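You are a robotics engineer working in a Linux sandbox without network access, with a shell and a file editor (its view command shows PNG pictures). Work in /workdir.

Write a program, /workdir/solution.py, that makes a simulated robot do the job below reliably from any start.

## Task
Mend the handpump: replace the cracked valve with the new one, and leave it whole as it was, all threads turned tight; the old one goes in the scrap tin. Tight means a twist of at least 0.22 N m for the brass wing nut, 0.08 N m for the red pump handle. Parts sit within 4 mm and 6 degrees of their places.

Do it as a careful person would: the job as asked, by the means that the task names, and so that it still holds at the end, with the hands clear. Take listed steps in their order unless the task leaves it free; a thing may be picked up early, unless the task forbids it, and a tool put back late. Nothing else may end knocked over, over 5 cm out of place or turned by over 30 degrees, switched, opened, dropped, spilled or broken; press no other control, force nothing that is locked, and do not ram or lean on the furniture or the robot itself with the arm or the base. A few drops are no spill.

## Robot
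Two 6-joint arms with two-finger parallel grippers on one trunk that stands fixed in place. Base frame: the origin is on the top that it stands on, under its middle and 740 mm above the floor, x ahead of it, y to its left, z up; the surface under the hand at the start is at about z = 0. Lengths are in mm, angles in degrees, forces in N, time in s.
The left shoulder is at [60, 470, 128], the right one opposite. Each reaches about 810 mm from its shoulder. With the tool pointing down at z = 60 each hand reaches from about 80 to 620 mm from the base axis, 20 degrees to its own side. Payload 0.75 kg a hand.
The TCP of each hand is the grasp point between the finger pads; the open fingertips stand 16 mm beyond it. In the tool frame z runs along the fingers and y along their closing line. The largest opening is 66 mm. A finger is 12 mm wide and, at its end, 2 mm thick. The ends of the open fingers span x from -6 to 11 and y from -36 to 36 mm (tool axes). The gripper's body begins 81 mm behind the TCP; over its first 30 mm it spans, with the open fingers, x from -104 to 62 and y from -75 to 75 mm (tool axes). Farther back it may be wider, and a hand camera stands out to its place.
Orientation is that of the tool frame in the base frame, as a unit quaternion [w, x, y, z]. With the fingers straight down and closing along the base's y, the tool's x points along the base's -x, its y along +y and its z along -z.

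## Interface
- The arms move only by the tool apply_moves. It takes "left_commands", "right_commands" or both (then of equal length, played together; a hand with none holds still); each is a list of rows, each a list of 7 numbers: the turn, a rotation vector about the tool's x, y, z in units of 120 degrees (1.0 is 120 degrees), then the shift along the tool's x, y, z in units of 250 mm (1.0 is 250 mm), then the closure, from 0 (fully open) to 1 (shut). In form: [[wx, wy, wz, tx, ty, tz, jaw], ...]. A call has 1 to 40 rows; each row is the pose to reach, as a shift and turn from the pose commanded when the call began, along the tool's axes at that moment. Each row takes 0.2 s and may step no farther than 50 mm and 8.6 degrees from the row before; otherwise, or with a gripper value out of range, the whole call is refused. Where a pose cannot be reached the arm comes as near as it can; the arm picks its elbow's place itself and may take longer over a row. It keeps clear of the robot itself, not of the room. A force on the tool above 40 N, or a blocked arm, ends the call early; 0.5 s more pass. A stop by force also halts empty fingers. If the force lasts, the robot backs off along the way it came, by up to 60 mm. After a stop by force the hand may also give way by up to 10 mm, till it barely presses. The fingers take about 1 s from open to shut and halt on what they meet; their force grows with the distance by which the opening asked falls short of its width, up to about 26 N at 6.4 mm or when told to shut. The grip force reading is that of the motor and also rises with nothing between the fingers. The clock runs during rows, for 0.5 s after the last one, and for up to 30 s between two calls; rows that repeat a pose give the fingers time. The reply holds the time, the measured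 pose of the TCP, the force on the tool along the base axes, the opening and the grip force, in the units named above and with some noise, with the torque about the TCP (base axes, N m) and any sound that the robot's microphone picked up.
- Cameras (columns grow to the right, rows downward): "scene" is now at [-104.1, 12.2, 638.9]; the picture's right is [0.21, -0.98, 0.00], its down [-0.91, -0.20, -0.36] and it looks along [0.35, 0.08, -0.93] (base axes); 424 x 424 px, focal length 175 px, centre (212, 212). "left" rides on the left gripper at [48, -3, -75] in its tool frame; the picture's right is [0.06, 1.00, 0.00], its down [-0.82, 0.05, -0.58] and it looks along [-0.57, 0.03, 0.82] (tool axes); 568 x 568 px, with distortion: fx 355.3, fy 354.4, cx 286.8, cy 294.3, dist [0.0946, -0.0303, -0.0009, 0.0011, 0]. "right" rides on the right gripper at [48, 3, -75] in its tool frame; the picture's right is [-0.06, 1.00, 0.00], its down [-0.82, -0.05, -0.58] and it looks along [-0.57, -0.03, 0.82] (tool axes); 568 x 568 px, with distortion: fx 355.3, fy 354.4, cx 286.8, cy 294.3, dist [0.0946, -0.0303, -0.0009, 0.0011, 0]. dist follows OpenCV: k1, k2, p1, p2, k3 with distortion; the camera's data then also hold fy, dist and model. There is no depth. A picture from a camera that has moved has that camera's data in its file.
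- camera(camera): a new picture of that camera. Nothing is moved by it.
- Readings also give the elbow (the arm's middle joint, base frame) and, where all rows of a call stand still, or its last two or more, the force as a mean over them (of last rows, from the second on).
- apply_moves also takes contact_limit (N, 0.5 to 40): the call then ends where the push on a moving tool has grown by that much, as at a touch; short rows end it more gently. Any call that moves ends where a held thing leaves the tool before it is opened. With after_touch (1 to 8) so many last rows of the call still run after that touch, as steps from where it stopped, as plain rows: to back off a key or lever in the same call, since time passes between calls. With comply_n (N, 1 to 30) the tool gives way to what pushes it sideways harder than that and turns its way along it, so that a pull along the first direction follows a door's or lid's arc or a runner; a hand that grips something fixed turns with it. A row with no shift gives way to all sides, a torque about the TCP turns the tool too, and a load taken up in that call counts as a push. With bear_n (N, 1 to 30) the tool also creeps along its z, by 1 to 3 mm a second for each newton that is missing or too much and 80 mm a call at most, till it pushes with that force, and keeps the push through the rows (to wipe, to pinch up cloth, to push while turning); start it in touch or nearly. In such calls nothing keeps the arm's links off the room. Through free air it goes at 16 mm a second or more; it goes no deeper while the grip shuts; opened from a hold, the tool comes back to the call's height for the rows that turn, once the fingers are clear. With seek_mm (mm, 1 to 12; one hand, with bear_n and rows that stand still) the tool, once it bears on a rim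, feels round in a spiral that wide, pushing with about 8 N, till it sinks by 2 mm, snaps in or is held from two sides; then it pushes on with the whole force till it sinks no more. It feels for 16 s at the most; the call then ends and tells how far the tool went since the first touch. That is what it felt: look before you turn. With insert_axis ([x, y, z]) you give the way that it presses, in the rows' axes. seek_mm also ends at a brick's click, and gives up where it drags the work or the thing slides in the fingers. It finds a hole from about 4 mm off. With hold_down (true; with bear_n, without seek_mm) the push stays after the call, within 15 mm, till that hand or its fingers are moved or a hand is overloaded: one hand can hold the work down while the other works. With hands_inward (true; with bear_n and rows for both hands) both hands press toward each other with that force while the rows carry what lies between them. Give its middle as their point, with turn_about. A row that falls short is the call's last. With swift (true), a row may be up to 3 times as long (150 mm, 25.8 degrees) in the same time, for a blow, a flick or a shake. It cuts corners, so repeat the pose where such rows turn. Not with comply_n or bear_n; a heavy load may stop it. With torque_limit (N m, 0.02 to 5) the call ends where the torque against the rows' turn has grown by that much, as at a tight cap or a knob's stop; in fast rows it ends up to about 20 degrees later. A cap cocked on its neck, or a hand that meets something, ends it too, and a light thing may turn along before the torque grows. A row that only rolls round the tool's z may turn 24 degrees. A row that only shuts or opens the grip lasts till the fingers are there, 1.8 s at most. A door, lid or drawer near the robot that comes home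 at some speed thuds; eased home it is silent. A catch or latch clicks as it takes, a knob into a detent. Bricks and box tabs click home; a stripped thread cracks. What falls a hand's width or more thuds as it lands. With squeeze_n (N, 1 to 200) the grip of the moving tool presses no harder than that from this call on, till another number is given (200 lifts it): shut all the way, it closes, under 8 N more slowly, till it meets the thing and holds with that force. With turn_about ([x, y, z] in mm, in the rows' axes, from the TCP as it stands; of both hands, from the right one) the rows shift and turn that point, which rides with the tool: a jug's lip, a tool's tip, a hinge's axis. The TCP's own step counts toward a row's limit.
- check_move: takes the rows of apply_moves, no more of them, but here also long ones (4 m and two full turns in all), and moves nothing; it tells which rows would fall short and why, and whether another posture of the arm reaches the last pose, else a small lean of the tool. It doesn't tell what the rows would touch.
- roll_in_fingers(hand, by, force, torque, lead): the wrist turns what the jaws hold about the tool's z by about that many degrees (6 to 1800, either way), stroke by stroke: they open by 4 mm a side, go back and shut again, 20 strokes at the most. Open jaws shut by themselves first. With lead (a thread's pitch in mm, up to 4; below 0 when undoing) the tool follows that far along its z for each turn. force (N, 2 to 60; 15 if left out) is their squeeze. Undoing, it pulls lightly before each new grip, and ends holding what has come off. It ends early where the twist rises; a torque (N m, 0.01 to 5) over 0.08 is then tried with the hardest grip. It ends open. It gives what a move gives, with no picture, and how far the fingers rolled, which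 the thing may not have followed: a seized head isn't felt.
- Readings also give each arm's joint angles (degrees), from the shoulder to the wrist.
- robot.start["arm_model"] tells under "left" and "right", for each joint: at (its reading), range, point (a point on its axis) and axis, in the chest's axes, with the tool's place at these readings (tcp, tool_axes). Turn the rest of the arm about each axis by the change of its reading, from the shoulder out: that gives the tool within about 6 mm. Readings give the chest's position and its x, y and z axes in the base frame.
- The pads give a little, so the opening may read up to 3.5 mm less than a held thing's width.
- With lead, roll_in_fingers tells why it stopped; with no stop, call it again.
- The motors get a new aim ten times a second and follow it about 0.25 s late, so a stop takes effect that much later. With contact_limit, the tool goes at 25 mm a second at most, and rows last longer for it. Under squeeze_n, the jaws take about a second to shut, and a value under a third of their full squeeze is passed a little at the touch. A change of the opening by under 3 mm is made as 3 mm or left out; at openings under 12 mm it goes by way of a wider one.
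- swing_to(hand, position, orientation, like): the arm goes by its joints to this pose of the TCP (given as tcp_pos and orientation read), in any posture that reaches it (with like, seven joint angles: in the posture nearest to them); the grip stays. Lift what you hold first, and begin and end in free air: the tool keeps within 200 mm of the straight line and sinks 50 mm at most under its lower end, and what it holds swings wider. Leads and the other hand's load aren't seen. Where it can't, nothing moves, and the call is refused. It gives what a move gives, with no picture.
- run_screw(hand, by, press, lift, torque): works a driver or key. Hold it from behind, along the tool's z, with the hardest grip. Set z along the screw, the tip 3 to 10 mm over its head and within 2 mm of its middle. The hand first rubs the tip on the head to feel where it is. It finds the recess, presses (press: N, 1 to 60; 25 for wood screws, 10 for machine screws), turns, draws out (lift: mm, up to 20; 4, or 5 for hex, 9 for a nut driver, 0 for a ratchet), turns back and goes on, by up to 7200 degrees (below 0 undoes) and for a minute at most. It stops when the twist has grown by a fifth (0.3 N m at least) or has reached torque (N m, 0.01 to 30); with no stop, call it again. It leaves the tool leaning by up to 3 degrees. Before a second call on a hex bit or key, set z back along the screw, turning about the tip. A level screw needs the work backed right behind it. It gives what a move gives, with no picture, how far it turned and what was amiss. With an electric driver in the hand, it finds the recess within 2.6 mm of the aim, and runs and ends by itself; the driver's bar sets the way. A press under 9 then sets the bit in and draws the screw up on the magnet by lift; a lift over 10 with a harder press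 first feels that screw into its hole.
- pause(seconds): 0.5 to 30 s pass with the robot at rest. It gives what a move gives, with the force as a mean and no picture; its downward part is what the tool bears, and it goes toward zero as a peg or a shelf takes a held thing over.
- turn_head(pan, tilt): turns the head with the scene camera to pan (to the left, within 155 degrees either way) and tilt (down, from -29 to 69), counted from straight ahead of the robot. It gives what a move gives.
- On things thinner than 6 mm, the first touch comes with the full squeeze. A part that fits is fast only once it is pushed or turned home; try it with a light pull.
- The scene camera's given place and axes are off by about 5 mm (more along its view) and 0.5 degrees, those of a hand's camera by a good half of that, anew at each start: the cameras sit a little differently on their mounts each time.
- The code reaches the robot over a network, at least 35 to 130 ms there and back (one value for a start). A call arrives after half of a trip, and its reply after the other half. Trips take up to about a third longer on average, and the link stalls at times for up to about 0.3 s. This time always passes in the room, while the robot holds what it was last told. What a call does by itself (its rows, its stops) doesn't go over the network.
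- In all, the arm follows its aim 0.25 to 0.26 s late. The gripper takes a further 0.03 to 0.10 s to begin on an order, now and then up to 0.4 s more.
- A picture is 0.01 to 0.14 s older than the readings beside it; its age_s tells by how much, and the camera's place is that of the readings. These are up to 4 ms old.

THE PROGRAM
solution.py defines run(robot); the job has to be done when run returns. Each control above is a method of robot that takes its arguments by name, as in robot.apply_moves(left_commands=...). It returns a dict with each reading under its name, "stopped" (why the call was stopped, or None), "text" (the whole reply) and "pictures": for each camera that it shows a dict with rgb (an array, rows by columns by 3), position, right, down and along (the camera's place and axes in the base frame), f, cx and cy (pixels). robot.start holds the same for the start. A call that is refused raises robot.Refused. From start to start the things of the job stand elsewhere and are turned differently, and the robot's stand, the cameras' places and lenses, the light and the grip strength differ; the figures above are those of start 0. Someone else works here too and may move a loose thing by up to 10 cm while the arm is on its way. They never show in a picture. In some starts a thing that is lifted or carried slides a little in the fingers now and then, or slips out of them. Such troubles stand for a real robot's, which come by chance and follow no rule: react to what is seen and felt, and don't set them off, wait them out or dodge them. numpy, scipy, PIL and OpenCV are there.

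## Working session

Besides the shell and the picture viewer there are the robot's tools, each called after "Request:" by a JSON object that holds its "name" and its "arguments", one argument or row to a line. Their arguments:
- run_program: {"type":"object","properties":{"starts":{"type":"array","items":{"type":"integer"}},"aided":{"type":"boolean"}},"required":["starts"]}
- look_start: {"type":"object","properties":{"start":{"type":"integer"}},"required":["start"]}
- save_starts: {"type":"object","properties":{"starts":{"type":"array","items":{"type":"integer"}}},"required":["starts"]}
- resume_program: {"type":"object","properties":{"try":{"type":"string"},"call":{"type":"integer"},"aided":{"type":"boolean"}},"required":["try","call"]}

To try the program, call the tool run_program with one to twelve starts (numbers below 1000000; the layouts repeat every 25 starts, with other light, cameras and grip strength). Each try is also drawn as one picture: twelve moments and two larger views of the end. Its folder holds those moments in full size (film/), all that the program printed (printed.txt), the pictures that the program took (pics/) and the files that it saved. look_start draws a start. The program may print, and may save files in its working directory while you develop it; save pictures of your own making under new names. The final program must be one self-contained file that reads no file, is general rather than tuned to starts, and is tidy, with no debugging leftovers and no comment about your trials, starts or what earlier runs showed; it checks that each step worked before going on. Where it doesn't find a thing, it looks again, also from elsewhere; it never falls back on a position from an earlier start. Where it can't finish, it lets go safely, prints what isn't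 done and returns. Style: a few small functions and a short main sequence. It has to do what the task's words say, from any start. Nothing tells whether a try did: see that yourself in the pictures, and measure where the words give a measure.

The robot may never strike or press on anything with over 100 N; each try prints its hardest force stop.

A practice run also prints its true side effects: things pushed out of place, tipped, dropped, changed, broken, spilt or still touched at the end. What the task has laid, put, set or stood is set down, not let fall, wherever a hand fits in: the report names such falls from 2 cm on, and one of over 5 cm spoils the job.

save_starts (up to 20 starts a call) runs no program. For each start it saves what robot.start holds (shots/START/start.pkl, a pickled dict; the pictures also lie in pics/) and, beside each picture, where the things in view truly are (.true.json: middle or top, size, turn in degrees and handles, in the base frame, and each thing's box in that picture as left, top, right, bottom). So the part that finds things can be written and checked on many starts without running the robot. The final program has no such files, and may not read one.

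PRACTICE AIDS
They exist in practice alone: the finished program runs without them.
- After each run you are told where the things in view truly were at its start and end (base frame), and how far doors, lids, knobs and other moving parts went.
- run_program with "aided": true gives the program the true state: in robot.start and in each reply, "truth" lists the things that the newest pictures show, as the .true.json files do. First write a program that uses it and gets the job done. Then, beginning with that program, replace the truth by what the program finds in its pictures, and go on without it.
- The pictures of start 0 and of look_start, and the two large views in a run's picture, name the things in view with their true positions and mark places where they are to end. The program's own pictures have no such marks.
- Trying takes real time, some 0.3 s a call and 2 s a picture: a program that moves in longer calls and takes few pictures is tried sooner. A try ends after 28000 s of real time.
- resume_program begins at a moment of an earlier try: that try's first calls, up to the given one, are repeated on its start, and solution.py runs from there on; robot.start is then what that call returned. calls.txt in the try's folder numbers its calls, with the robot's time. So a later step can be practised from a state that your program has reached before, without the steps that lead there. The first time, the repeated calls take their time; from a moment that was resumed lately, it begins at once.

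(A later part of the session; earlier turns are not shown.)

```bash
cd /workdir && ./lg 30 0 "see|insert|TROUBLE|PIC|grip|take" 220 9 | head -50; echo; ./lg 30 13 "see|insert|TROUBLE|PIC|grip|take" 220 9 | head -30 | tail -12;  ./lg 30 21 "see|insert|TROUBLE|PIC|grip|take|down" 220 9 | head -130 | tail -62 | cut -c1-150
```

```text
1174.5 c865 take piston 22 p[270.2 -376.9 174. ] side -64 lean 55
1179.3 c869 PIC 145 right
1179.3 c869 see piston 0.93 [0.48 -0.21 0.16 -1.08 0.08 -0.09] ([267.9 -374.7 -1.5] yaw 26.0 t0.5) None
1183.9 c873 grip piston 17.20 [0.15 -0.23 -0.05 -0.28 0.07 0.17] p[269. -377.3 173. ] side -64 lean 55 F[1.2, -0.2, 3.2] M[-0.04, -0.06, 0.0] w17.1/26.1
1183.9 c874 PIC 146 right
1183.9 c874 see piston 0.87 [-0.56 0.4 0.12 -0.61 -1.69 -0.29] ([268.1 -376.5 -1.7] yaw 26.1 t0.7) T[piston [269, -376, 80] yaw -64.0 t0 z [0.0, 159.0]]
1197.1 c880 PIC 147 right
1197.1 c880 see piston 0.75 [0.6 0. -0.63 0.1 -1.15 0.92] ([1.3 -1.9 167.9] yaw 24.6 t0.5) T[piston [2, -2, 248] yaw -65.0 t1 z [168.0, 328.0]]
1199.3 c882 PIC 148 left
1199.3 c882 see plate 0.95 [-0.02 -0.1 -0.08 -0.64 1.24 -0.08] ([0.7 -0.5 193.1] yaw -1.0 t0.5) T[plate [1, -1, 200] yaw -91.0 t1 z [192.0, 207.0]]
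1204.2 c887 PIC 149 left
1204.2 c887 see plate 0.90 [0.21 -0.02 -0.09 0.05 -0.22 -0.99] ([0.1 -0.2 161.5] yaw -0.1 t0.1) T[plate [0, 0, 168] yaw -90.0 t0 z [162.0, 175.0]]
1219.0 c905 PIC 150 left
1219.0 c905 see plate 0.89 [-0.82 -0.23 -0.16 0.97 -0.69 -0.85] ([0.2 1.3 134.1] yaw -0.1 t0.2) T[plate [0, 1, 141] yaw -90.0 t0 z [135.0, 147.0]]
1219.0 c905 insert plate (0, 0) ([-0.8 1.9 135. ] yaw 0.0 t0.7) T[plate [0, 1, 141] yaw -90.0 t0 z [135.0, 147.0]]
1251.4 c943 PIC 151 left
1251.4 c943 see piston 0.84 [0.53 -0.21 -1.99 0.01 -3.96 0.12] ([-1.2 4.2 50.9] yaw 24.1 t0.6) T[piston [-1, 2, 130] yaw -64.0 t0 z [51.0, 210.0]]
1251.4 c943 TROUBLE the piston is not in its seat p[-2.4 2.4 225. ] side -64 lean 57 F[0.1, 0.8, 1.3] w59.8/0.0
1252.9 c945 take piston 22 p[0. 1.5 226.2] side -66 lean 55
1255.6 c949 PIC 152 right
1255.6 c949 see piston 0.92 [0.38 -0.14 1.97 -0.73 -0.93 -0.74] ([-1.5 3. 50.1] yaw 26.1 t0.4) T[piston [-1, 2, 130] yaw -64.0 t0 z [51.0, 210.0]]
1260.0 c953 grip piston 17.20 [-0.33 0.12 -0.09 -0.64 -0.26 0.85] p[-1. 1.5 223.2] side -64 lean 55 F[0.2, -0.3, 2.7] M[-0.18, -0.08, 0.05] w17.1/26.0
1260.0 c954 PIC 153 right
1260.0 c954 see piston 0.86 [-0.37 0.2 -0.27 0.48 -0.15 -0.01] ([-1.6 2.8 50.1] yaw 25.8 t0.4) T[piston [-1, 2, 130] yaw -64.0 t0 z [51.0, 210.0]]
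1267.5 c959 PIC 154 right
1267.5 c959 see piston 0.77 [0.11 -0.02 0.07 0.15 -0.46 0.23] ([1. 0.7 168. ] yaw 24.5 t0.6) T[piston [0, 0, 249] yaw -65.0 t1 z [169.0, 329.0]]
1269.0 c961 PIC 155 left
1269.0 c961 see plate 0.97 [-0.17 0.08 -1.15 0.84 0.28 -0. ] ([1.9 1.7 193.4] yaw -1.2 t0.7) T[plate [2, 2, 200] yaw -91.0 t1 z [193.0, 207.0]]
1278.4 c971 PIC 156 left
1278.4 c971 see plate 0.91 [0.21 -0.03 -0.24 -0.68 0.34 0.01] ([-0.1 1.2 161.9] yaw -0.4 t0.2) T[plate [0, 1, 168] yaw -90.0 t0 z [162.0, 175.0]]
1286.4 c981 PIC 157 left
1286.4 c981 see plate 0.90 [-0.03 0.24 0.05 0.33 0.24 -0.14] ([2.4 1.3 163.2] yaw -0.0 t0.3) T[plate [3, 1, 170] yaw -90.0 t0 z [163.0, 177.0]]
1294.4 c991 PIC 158 left
1294.4 c991 see plate 0.90 [0.05 -0.18 -0.02 0.01 0.06 -0.17] ([-0. 0.3 160.8] yaw -0.1 t0.2) T[plate [0, 0, 167] yaw -90.0 t0 z [161.0, 174.0]]
1313.8 c1014 PIC 159 left
1313.8 c1014 see plate 0.91 [-0.34 -0.27 0.1 -0.21 -1.05 -0.39] ([0.9 0. 134.6] yaw -0.1 t0.2) T[plate [1, 0, 141] yaw -90.0 t0 z [135.0, 147.0]]
1313.8 c1014 insert plate (0, 0) ([1.1 1.1 135. ] yaw -0.2 t0.3) T[plate [1, 0, 141] yaw -90.0 t0 z [135.0, 147.0]]
1346.2 c1052 PIC 160 left
1346.2 c1052 see piston 0.89 [0.56 -0.18 -0.89 -1.27 -2.2 0.02] ([-0.9 3.3 50.7] yaw 24.6 t0.6) T[piston [0, 2, 131] yaw -64.0 t0 z [51.0, 210.0]]
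1346.2 c1052 TROUBLE the piston is not in its seat p[0.7 -0.3 224. ] side -64 lean 57 F[-0.4, 0.4, -0.2] w59.8/0.0
1347.7 c1054 take piston 22 p[0.3 0.7 226. ] side -65 lean 55
1350.3 c1058 PIC 161 right
1350.3 c1058 see piston 0.96 [-0.04 -0.01 1.14 -0.25 -0.35 -0.4 ] ([-1. 2.9 50.3] yaw 25.8 t0.0) T[piston [0, 2, 131] yaw -64.0 t0 z [51.0, 210.0]]
1354.8 c1062 grip piston 17.20 [-0.06 0.05 -0. 0.12 0.14 -0.62] p[0.7 -0.1 224.7] side -64 lean 55 F[-0.3, -1.0, 2.6] M[0.05, -0.02, 0.05] w17.1/26.2
1354.8 c1063 PIC 162 right
1354.8 c1063 see piston 0.78 [-0.2 0.34 0.09 0.17 -0.54 -0.22] ([-0.9 2.3 50.1] yaw 25.9 t0.4) T[piston [0, 2, 130] yaw -65.0 t0 z [51.0, 210.0]]
1362.7 c1068 PIC 163 right
1362.7 c1068 see piston 0.78 [0.33 0.04 -0.73 -0.06 -0.52 0.48] ([-0.3 -0.6 167.3] yaw 24.7 t0.4) T[piston [0, 0, 247] yaw -65.0 t1 z [168.0, 327.0]]
1364.1 c1070 PIC 164 left
1364.1 c1070 see plate 0.97 [-0.06 -0.01 0.79 -0.91 0.86 -0.5 ] ([-1.6 1.1 191.9] yaw 0.2 t0.5) T[plate [-1, 2, 199] yaw -90.0 t1 z [192.0, 206.0]]

1175.5 c901 insert plate (0, 0) ([0.3 1.8 135. ] yaw -0.1 t0.5) T[plate [1, 1, 141] yaw -90.0 t0 z [135.0, 147.0]]
1188.4 c917 PIC 148 left
1188.4 c917 see piston 0.37 [0.12 -0.13 4.86 -0.07 -1.62 0.19] ([0.8 3. 100. ] yaw 31.1 t0.2) T[piston [0, 0, 130] yaw -64.0 t0 z [51.0, 210.0]]
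1188.4 c917 TROUBLE the piston is not in its seat p[1.8 0.1 274.8] side -64 lean 57 F[-0.6, -1.3, -2.0] w60.0/0.1
1188.4 c918 take piston 22 p[1.4 1.9 275.1] side -64 lean 55
1191.0 c921 PIC 149 right
1191.0 c921 see piston 0.18 [0.09 0.12 -3.72 0.71 0.25 3.07] ([0.6 5. 102.9] yaw 22.6 t0.2) T[piston [0, 0, 130] yaw -64.0 t0 z [51.0, 210.0]]
1194.5 c923 PIC 150 right
1197.8 c926 PIC 151 right
1200.2 c929 PIC 152 right
1201.6 c931 PIC 153 right
1205.3 c933 PIC 154 right
1174.3 c936 down 24.00 [0.07 0.07 0.15 -0.18 0.35 -21.53] [0.7, 0.3, -2.9]
1175.1 c937 down 26.00 [0.03 -0. 0.15 0.13 0.14 -26.27] [1.1, 4.8, -4.1]
1175.9 c938 down 28.00 [0.21 -0.11 0.07 -0.01 -0.03 -26.75] [0.4, 4.3, -3.2]
1176.7 c939 down 30.00 [0.49 0.04 0.13 -0.37 0.08 -26.84] [-1.2, -1.3, -2.1]
1177.5 c940 down 32.00 [0.35 -0.18 0.12 0.46 -0.03 -27.34] [-0.7, -0.9, -1.7]
1178.3 c941 down 34.00 [0.51 -0.03 -0.08 0.11 1. -27.83] [0.6, -0.9, -0.6]
1178.3 c942 PIC 147 left
1178.3 c942 see plate 0.90 [-0.34 -0.23 0.46 0.23 -1.32 -0.54] ([0.7 0.5 134.5] yaw 0.3 t0.4) T[plate [1, 1, 141] yaw -90.0 t0 z [135.0, 147.0]]
1178.3 c942 insert plate (0, 0) ([0.4 1.9 135. ] yaw -0.2 t0.3) T[plate [1, 1, 141] yaw -90.0 t0 z [135.0, 147.0]]
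1179.3 c943 down 2.00 [0.06 0.09 0.03 -0.12 0. -0.09] [0.7, -2.0, -2.1]
1180.0 c944 down 4.00 [0.06 0.09 0.03 -0.22 0.1 -0.1 ] [-0.8, -1.5, -1.6]
1181.0 c945 down 6.00 [0.3 0.18 -0.21 -0.37 0.64 0.21] [-0.1, 0.0, -0.8]
1181.8 c946 down 8.00 [0.53 0.06 -0.19 -0.56 1.66 -2.65] [-0.1, 0.3, -0.9]
1182.5 c947 down 10.00 [0.64 0.02 -0.21 -0.47 1.26 -6.39] [0.3, 0.6, -1.5]
1183.4 c948 down 12.00 [0.35 0.14 -0.01 -0.96 0.52 -8.56] [-0.9, 0.8, -1.0]
1184.2 c949 down 14.00 [0.83 0.22 -0.1 -0.64 1.37 -7.46] [-1.1, 0.0, -2.1]
1185.0 c950 down 16.00 [0.49 -0.04 -0.11 0.25 0.94 -11.82] [0.6, 1.2, -0.8]
1185.8 c951 down 18.00 [0.71 0.21 -0.26 0.13 0.97 -14.06] [0.6, 0.7, -1.6]
1186.5 c952 down 20.00 [0.74 -0.04 0.09 -0.08 0.55 -15.44] [-1.6, 0.8, -1.4]
1187.3 c953 down 22.00 [0.83 -0.09 0.05 -0.2 0.47 -15.63] [0.1, 0.0, -0.5]
1188.2 c954 down 24.00 [0.86 -0.05 0.35 -0.62 0.45 -16.52] [-0.7, 0.6, -0.6]
1189.8 c956 down 2.00 [0.22 0.05 0.03 -0.15 0.32 -0.09] [-0.4, 0.2, -1.3]
1190.6 c957 down 4.00 [0.5 0.09 -0.06 -0.16 0.15 -2.23] [-0.8, 1.2, -1.1]
1191.5 c958 down 6.00 [0.34 0.14 -0.4 0.54 0.46 -3.42] [0.6, 1.6, -1.6]
1192.2 c959 down 8.00 [0.51 0.1 -0.05 0.1 0.25 -4.2 ] [0.2, 0.2, -1.2]
1193.0 c960 down 10.00 [0.51 0.1 -0.05 -0. 0.25 -4.3 ] [-0.1, 0.0, -0.9]
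1193.9 c961 down 12.00 [0.46 0.21 -0.26 0.43 0.46 -6.95] [-0.6, -0.9, -0.5]
1194.7 c962 down 14.00 [0.73 0.24 -0.36 0.55 1. -8.12] [-0.7, -0.9, -1.1]
1195.5 c963 down 16.00 [0.58 -0.07 -0.51 0.93 0.3 -11.28] [-1.9, -0.4, -2.3]
1196.3 c964 down 18.00 [0.56 -0.12 -0.24 0.54 0.18 -11.28] [-0.2, 0.3, -1.9]
1197.1 c965 down 20.00 [0.79 0.05 -0.27 0.48 0.5 -11.65] [-0.3, 0.0, -2.0]
1199.3 c968 PIC 148 left
1199.3 c968 see piston 0.37 [0.29 -0.14 129.93 -1.2 0.89 -1.98] ([-1. 9.3 79.6] yaw 155.3 t0.3) T[piston [2, 0, 130] yaw -65.0 t0 z [51.0, 210.0]]
1199.3 c968 TROUBLE the piston is not in its seat p[1.8 0.9 256.1] side -66 lean 57 F[-1.4, -0.4, -0.9] w59.8/0.1
1200.7 c970 take piston 22 p[1.7 6.4 256.9] side -65 lean 55
1202.4 c973 PIC 149 right
1202.4 c973 see piston 0.29 [0.11 0.14 155.9 0.83 1.02 -1.96] ([0.8 10.3 79.7] yaw -178.8 t0.1) T[piston [2, 0, 130] yaw -65.0 t0 z [51.0, 210.0]]
1205.9 c975 PIC 150 right
1209.2 c978 PIC 151 right
1211.6 c981 PIC 152 right
1212.9 c983 PIC 153 right
1216.7 c985 PIC 154 right
1216.7 c985 TROUBLE the piston was not found p[211. -423.2 288.8] side 72 lean 13 F[-1.2, -0.5, -1.5] w59.8/0.1
1216.7 c986 take piston 22 p[1.7 6.4 256.9] side -65 lean 55
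1222.4 c990 PIC 155 right
1222.4 c990 see piston 0.29 [-0.15 -0.03 154.7 -0.26 0.56 0.32] ([0. 9.4 81.9] yaw -180.0 t0.1) T[piston [2, 0, 130] yaw -65.0 t0 z [51.0, 210.0]]
1225.7 c992 PIC 156 right
1229.1 c995 PIC 157 right
1231.6 c998 PIC 158 right
1233.0 c1000 PIC 159 right
1237.5 c1003 PIC 160 right
1237.5 c1003 TROUBLE the piston was not found p[212.5 -423.4 290.5] side 72 lean 13 F[0.4, 1.0, 1.3] w59.8/0.1
1237.5 c1004 take piston 22 p[1.7 6.4 256.9] side -65 lean 55
1243.2 c1008 PIC 161 right
1243.2 c1008 see piston 0.29 [0.09 -0.09 7.22 -11.6 5.05 -0.21] ([-12.2 8.6 81.4] yaw 32.5 t0.1) T[piston [2, 0, 130] yaw -65.0 t0 z [51.0, 210.0]]
1246.6 c1010 PIC 162 right
1249.9 c1013 PIC 163 right
1252.2 c1016 PIC 164 right
1253.6 c1018 PIC 165 right
1257.3 c1020 PIC 166 right
1257.3 c1020 TROUBLE the piston was not found p[209. -423.1 289.5] side 73 lean 13 F[-2.1, -0.9, -1.9] w59.8/0.0
take(arm, bench, bench.piston)
```

```bash
cd /workdir && ./lg 30 3 "see|TROUBLE|PIC|grip|take|pull|turned|STOP|spot" 230 1 | tail -48
```

```text
436.8 c319 PIC 61 right
436.8 c319 see right nut 0.84 [0.03 0.06 0.74 0.69 0.04 0.06] ([0.3 -59.7 147.4] yaw 87.3 t0.1) T[nut [0, -60, 160] yaw -93.0 t0 z [148.0, 171.0]]
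440.9 c323 grip right nut 38.80 [0.31 0.07 0.1 0.66 -0.71 -0.06] p[4.4 -60.4 170.1] side -3 lean 48 F[-0.5, 0.0, 0.3] M[0.16, 0.05, -0.08] w38.9/33.1
442.0 c324 turned p[4.4 -59.7 170. ] side 7 lean 48 F[-1.0, -4.6, -0.2] M[0.22, -0.01, -0.09] w38.9/32.7
446.3 c327 PIC 62 right
446.3 c327 see right nut 0.73 [-0.1 0. 0.86 0.17 0.58 0.25] ([-0.5 -60.3 147.6] yaw 98.9 t0.1) T[nut [0, -60, 160] yaw -82.0 t0 z [148.0, 171.0]]
450.6 c331 grip right nut 16.80 [-0.16 0.15 0.43 1.07 0.71 0.38] p[0.1 -65. 167.2] side -80 lean 48 F[-0.2, -6.9, 1.3] M[-0.04, -0.02, -0.06] w16.8/32.9
453.6 c332 turned p[5.3 -59.6 167.2] side 7 lean 49 F[-1.7, -4.2, 0.2] M[-0.16, -0.05, -0.07] w16.8/33.2
458.2 c335 PIC 63 right
458.2 c335 see right nut 0.79 [0.04 0.11 1.02 0.42 0.11 0.55] ([-0.2 -60.3 148.2] yaw -173.0 t0.1) T[nut [0, -60, 160] yaw 4.0 t0 z [148.0, 171.0]]
461.7 c338 grip right nut 38.80 [0.09 -0.01 -0.23 -1.29 -0.38 -0.4 ] p[-0.6 -62.4 172.5] side -80 lean 48 F[-0.7, -6.5, 0.3] M[-0.07, 0.0, -0.04] w38.6/32.9
464.7 c339 turned p[2.5 -59.9 172.6] side 7 lean 48 F[-0.6, -1.3, -1.3] M[-0.44, -0.02, -0.08] w38.6/32.8
468.6 c342 PIC 64 right
468.6 c342 see right nut 0.78 [0.09 -0.05 -1.87 0.12 -0.24 0.05] ([-0.2 -60.3 148.4] yaw -88.3 t0.1) T[nut [0, -60, 160] yaw 91.0 t0 z [149.0, 172.0]]
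472.1 c345 grip right nut 16.80 [-0.28 0.03 -0.07 -0.31 0.12 0.47] p[-0.1 -64.1 169.6] side -80 lean 48 F[-0.2, -6.4, 1.8] M[-0.1, -0.03, -0.02] w16.6/32.9
475.3 c346 turned p[4.3 -59.7 169.3] side 7 lean 49 F[-1.5, -1.5, -1.9] M[-0.08, 0.06, -0.08] w16.3/33.2
479.8 c349 PIC 65 right
479.8 c349 see right nut 0.78 [0. -0.08 -3.01 -0.21 -0.31 0.59] ([-0.4 -60.2 148.8] yaw -3.9 t0.1) T[nut [0, -60, 160] yaw 175.0 t0 z [149.0, 172.0]]
483.1 c352 grip right nut 38.80 [-0.06 0.06 -0.34 0.23 0.88 0.61] p[-0.4 -63.2 171.6] side -80 lean 48 F[0.2, -8.5, 0.3] M[-0.07, 0.01, -0.07] w38.0/33.2
484.1 c353 STOP  3 (right hand): the held thing left the tool p[0.7 -62.5 171.1] side -59 lean 48 F[-0.9, 0.8, 0.6] M[-0.02, -0.09, -0.03] w15.9/32.7 T[nut [0, -60, 160] yaw 144.0 t0 z [149.0, 172.0]]
484.1 c353 TROUBLE the right nut slipped from the right hand p[0.7 -62.5 171.1] side -59 lean 48 F[-0.9, 0.8, 0.6] M[-0.02, -0.09, -0.03] w15.9/32.7
490.8 c359 PIC 66 right
490.8 c359 see right nut 0.78 [0.03 0.01 127.03 0.57 0.06 -0.76] ([-0.3 -59.5 147.5] yaw 144.4 t0.0) T[nut [0, -60, 160] yaw 144.0 t0 z [149.0, 172.0]]
492.4 c361 PIC 67 right
492.4 c361 see right nut 0.78 [0.11 -0.05 -0.26 -0. 0.11 0.76] ([0.1 -59.9 148.3] yaw -35.9 t0.1) T[nut [0, -60, 160] yaw 144.0 t0 z [149.0, 172.0]]
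497.2 c366 grip right nut 16.80 [0.3 -0.04 0.11 -1. 0.42 -0.96] p[4.3 -63.5 168.7] side -36 lean 48 F[0.8, -0.2, 1.7] M[-0.03, -0.06, -0.04] w16.8/32.9
499.1 c367 turned p[5.6 -59.5 168.9] side 8 lean 48 F[-2.0, -6.9, -1.9] M[0.13, -0.03, -0.02] w16.8/33.4
504.1 c370 PIC 68 right
504.1 c370 see right nut 0.73 [-0.08 0.02 -0.18 -0.37 0.3 -0.03] ([-0.4 -60.1 148.5] yaw 7.0 t0.1) T[nut [0, -60, 161] yaw -173.0 t0 z [149.0, 172.0]]
508.5 c374 grip right nut 38.80 [-0.07 -0.28 -0.07 -0.07 -0.72 1.46] p[-0.4 -62.8 170.2] side -80 lean 48 F[-1.7, -0.4, 4.7] M[0.09, 0.0, 0.03] w38.9/33.2
511.2 c375 turned p[3.1 -60. 170. ] side 7 lean 48 F[-2.3, -1.3, -2.3] M[0.16, 0.01, -0.08] w38.9/32.2
515.2 c378 PIC 69 right
515.2 c378 see right nut 0.78 [-0.01 0.03 0.66 -0.02 0.83 0.62] ([-0.4 -60.5 149. ] yaw 94.5 t0.0) T[nut [0, -60, 161] yaw -86.0 t0 z [149.0, 172.0]]
518.9 c381 grip right nut 16.80 [-0.15 -0.3 0.14 0. 0.23 -0.19] p[-0. -64.4 169.7] side -80 lean 48 F[-0.3, -5.1, -0.1] M[0.01, 0.04, 0.0] w16.8/33.2
521.8 c382 turned p[4.6 -59.4 169.7] side 8 lean 48 F[-2.3, -5.6, -0.3] M[0.03, 0.0, -0.07] w16.8/33.0
526.3 c385 PIC 70 right
526.3 c385 see right nut 0.82 [-0.01 0.12 -0.87 0.63 -0.09 0.18] ([-0.2 -60.2 149.1] yaw -179.8 t0.1) T[nut [0, -60, 161] yaw -1.0 t0 z [150.0, 173.0]]
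529.2 c388 grip right nut 38.80 [-0.04 0.07 0.1 -0.93 -0.21 0.92] p[-1.2 -61. 172.2] side -80 lean 48 F[-0.9, 0.7, -0.3] M[0.04, 0.04, 0.05] w37.5/33.0
532.3 c389 STOP  11 (right hand): the held thing left the tool p[-6.9 -61. 175.7] side 8 lean 49 F[3.1, 2.2, 5.2] M[-0.14, -0.16, 0.02] w2.8/33.1 T[nut [0, -60, 161] yaw 7.0 t0 z [150.0, 173.0]]
532.3 c389 TROUBLE the right nut slipped from the right hand p[-6.9 -61. 175.7] side 8 lean 49 F[3.1, 2.2, 5.2] M[-0.14, -0.16, 0.02] w2.8/33.1
539.8 c395 PIC 71 right
539.8 c395 see right nut 0.34 [0.02 -0. 80.96 -0.18 0.44 -5.94] ([-7.4 -61. 146.7] yaw -11.1 t0.0) T[nut [0, -60, 161] yaw 7.0 t0 z [150.0, 173.0]]
544.2 c398 PIC 72 right
547.1 c401 PIC 73 right
547.1 c401 spot right nut 0.80 0.7070837 1.00 ([-129.8 127. -0.4] yaw 37.9 t0.0) T[nut [-130, 124, 12] yaw -147.0 t0 z [0.0, 23.0]]
548.2 c402 TROUBLE the right hand has no way there p[30.8 -406.9 260.3] side 23 lean 1 F[0.9, -0.4, -0.7] w51.5/0.0
548.2 c402 TROUBLE the right hand has no way there p[30.8 -406.9 260.3] side 23 lean 1 F[0.9, -0.4, -0.7] w51.5/0.0
take(arm, bench, part)
```

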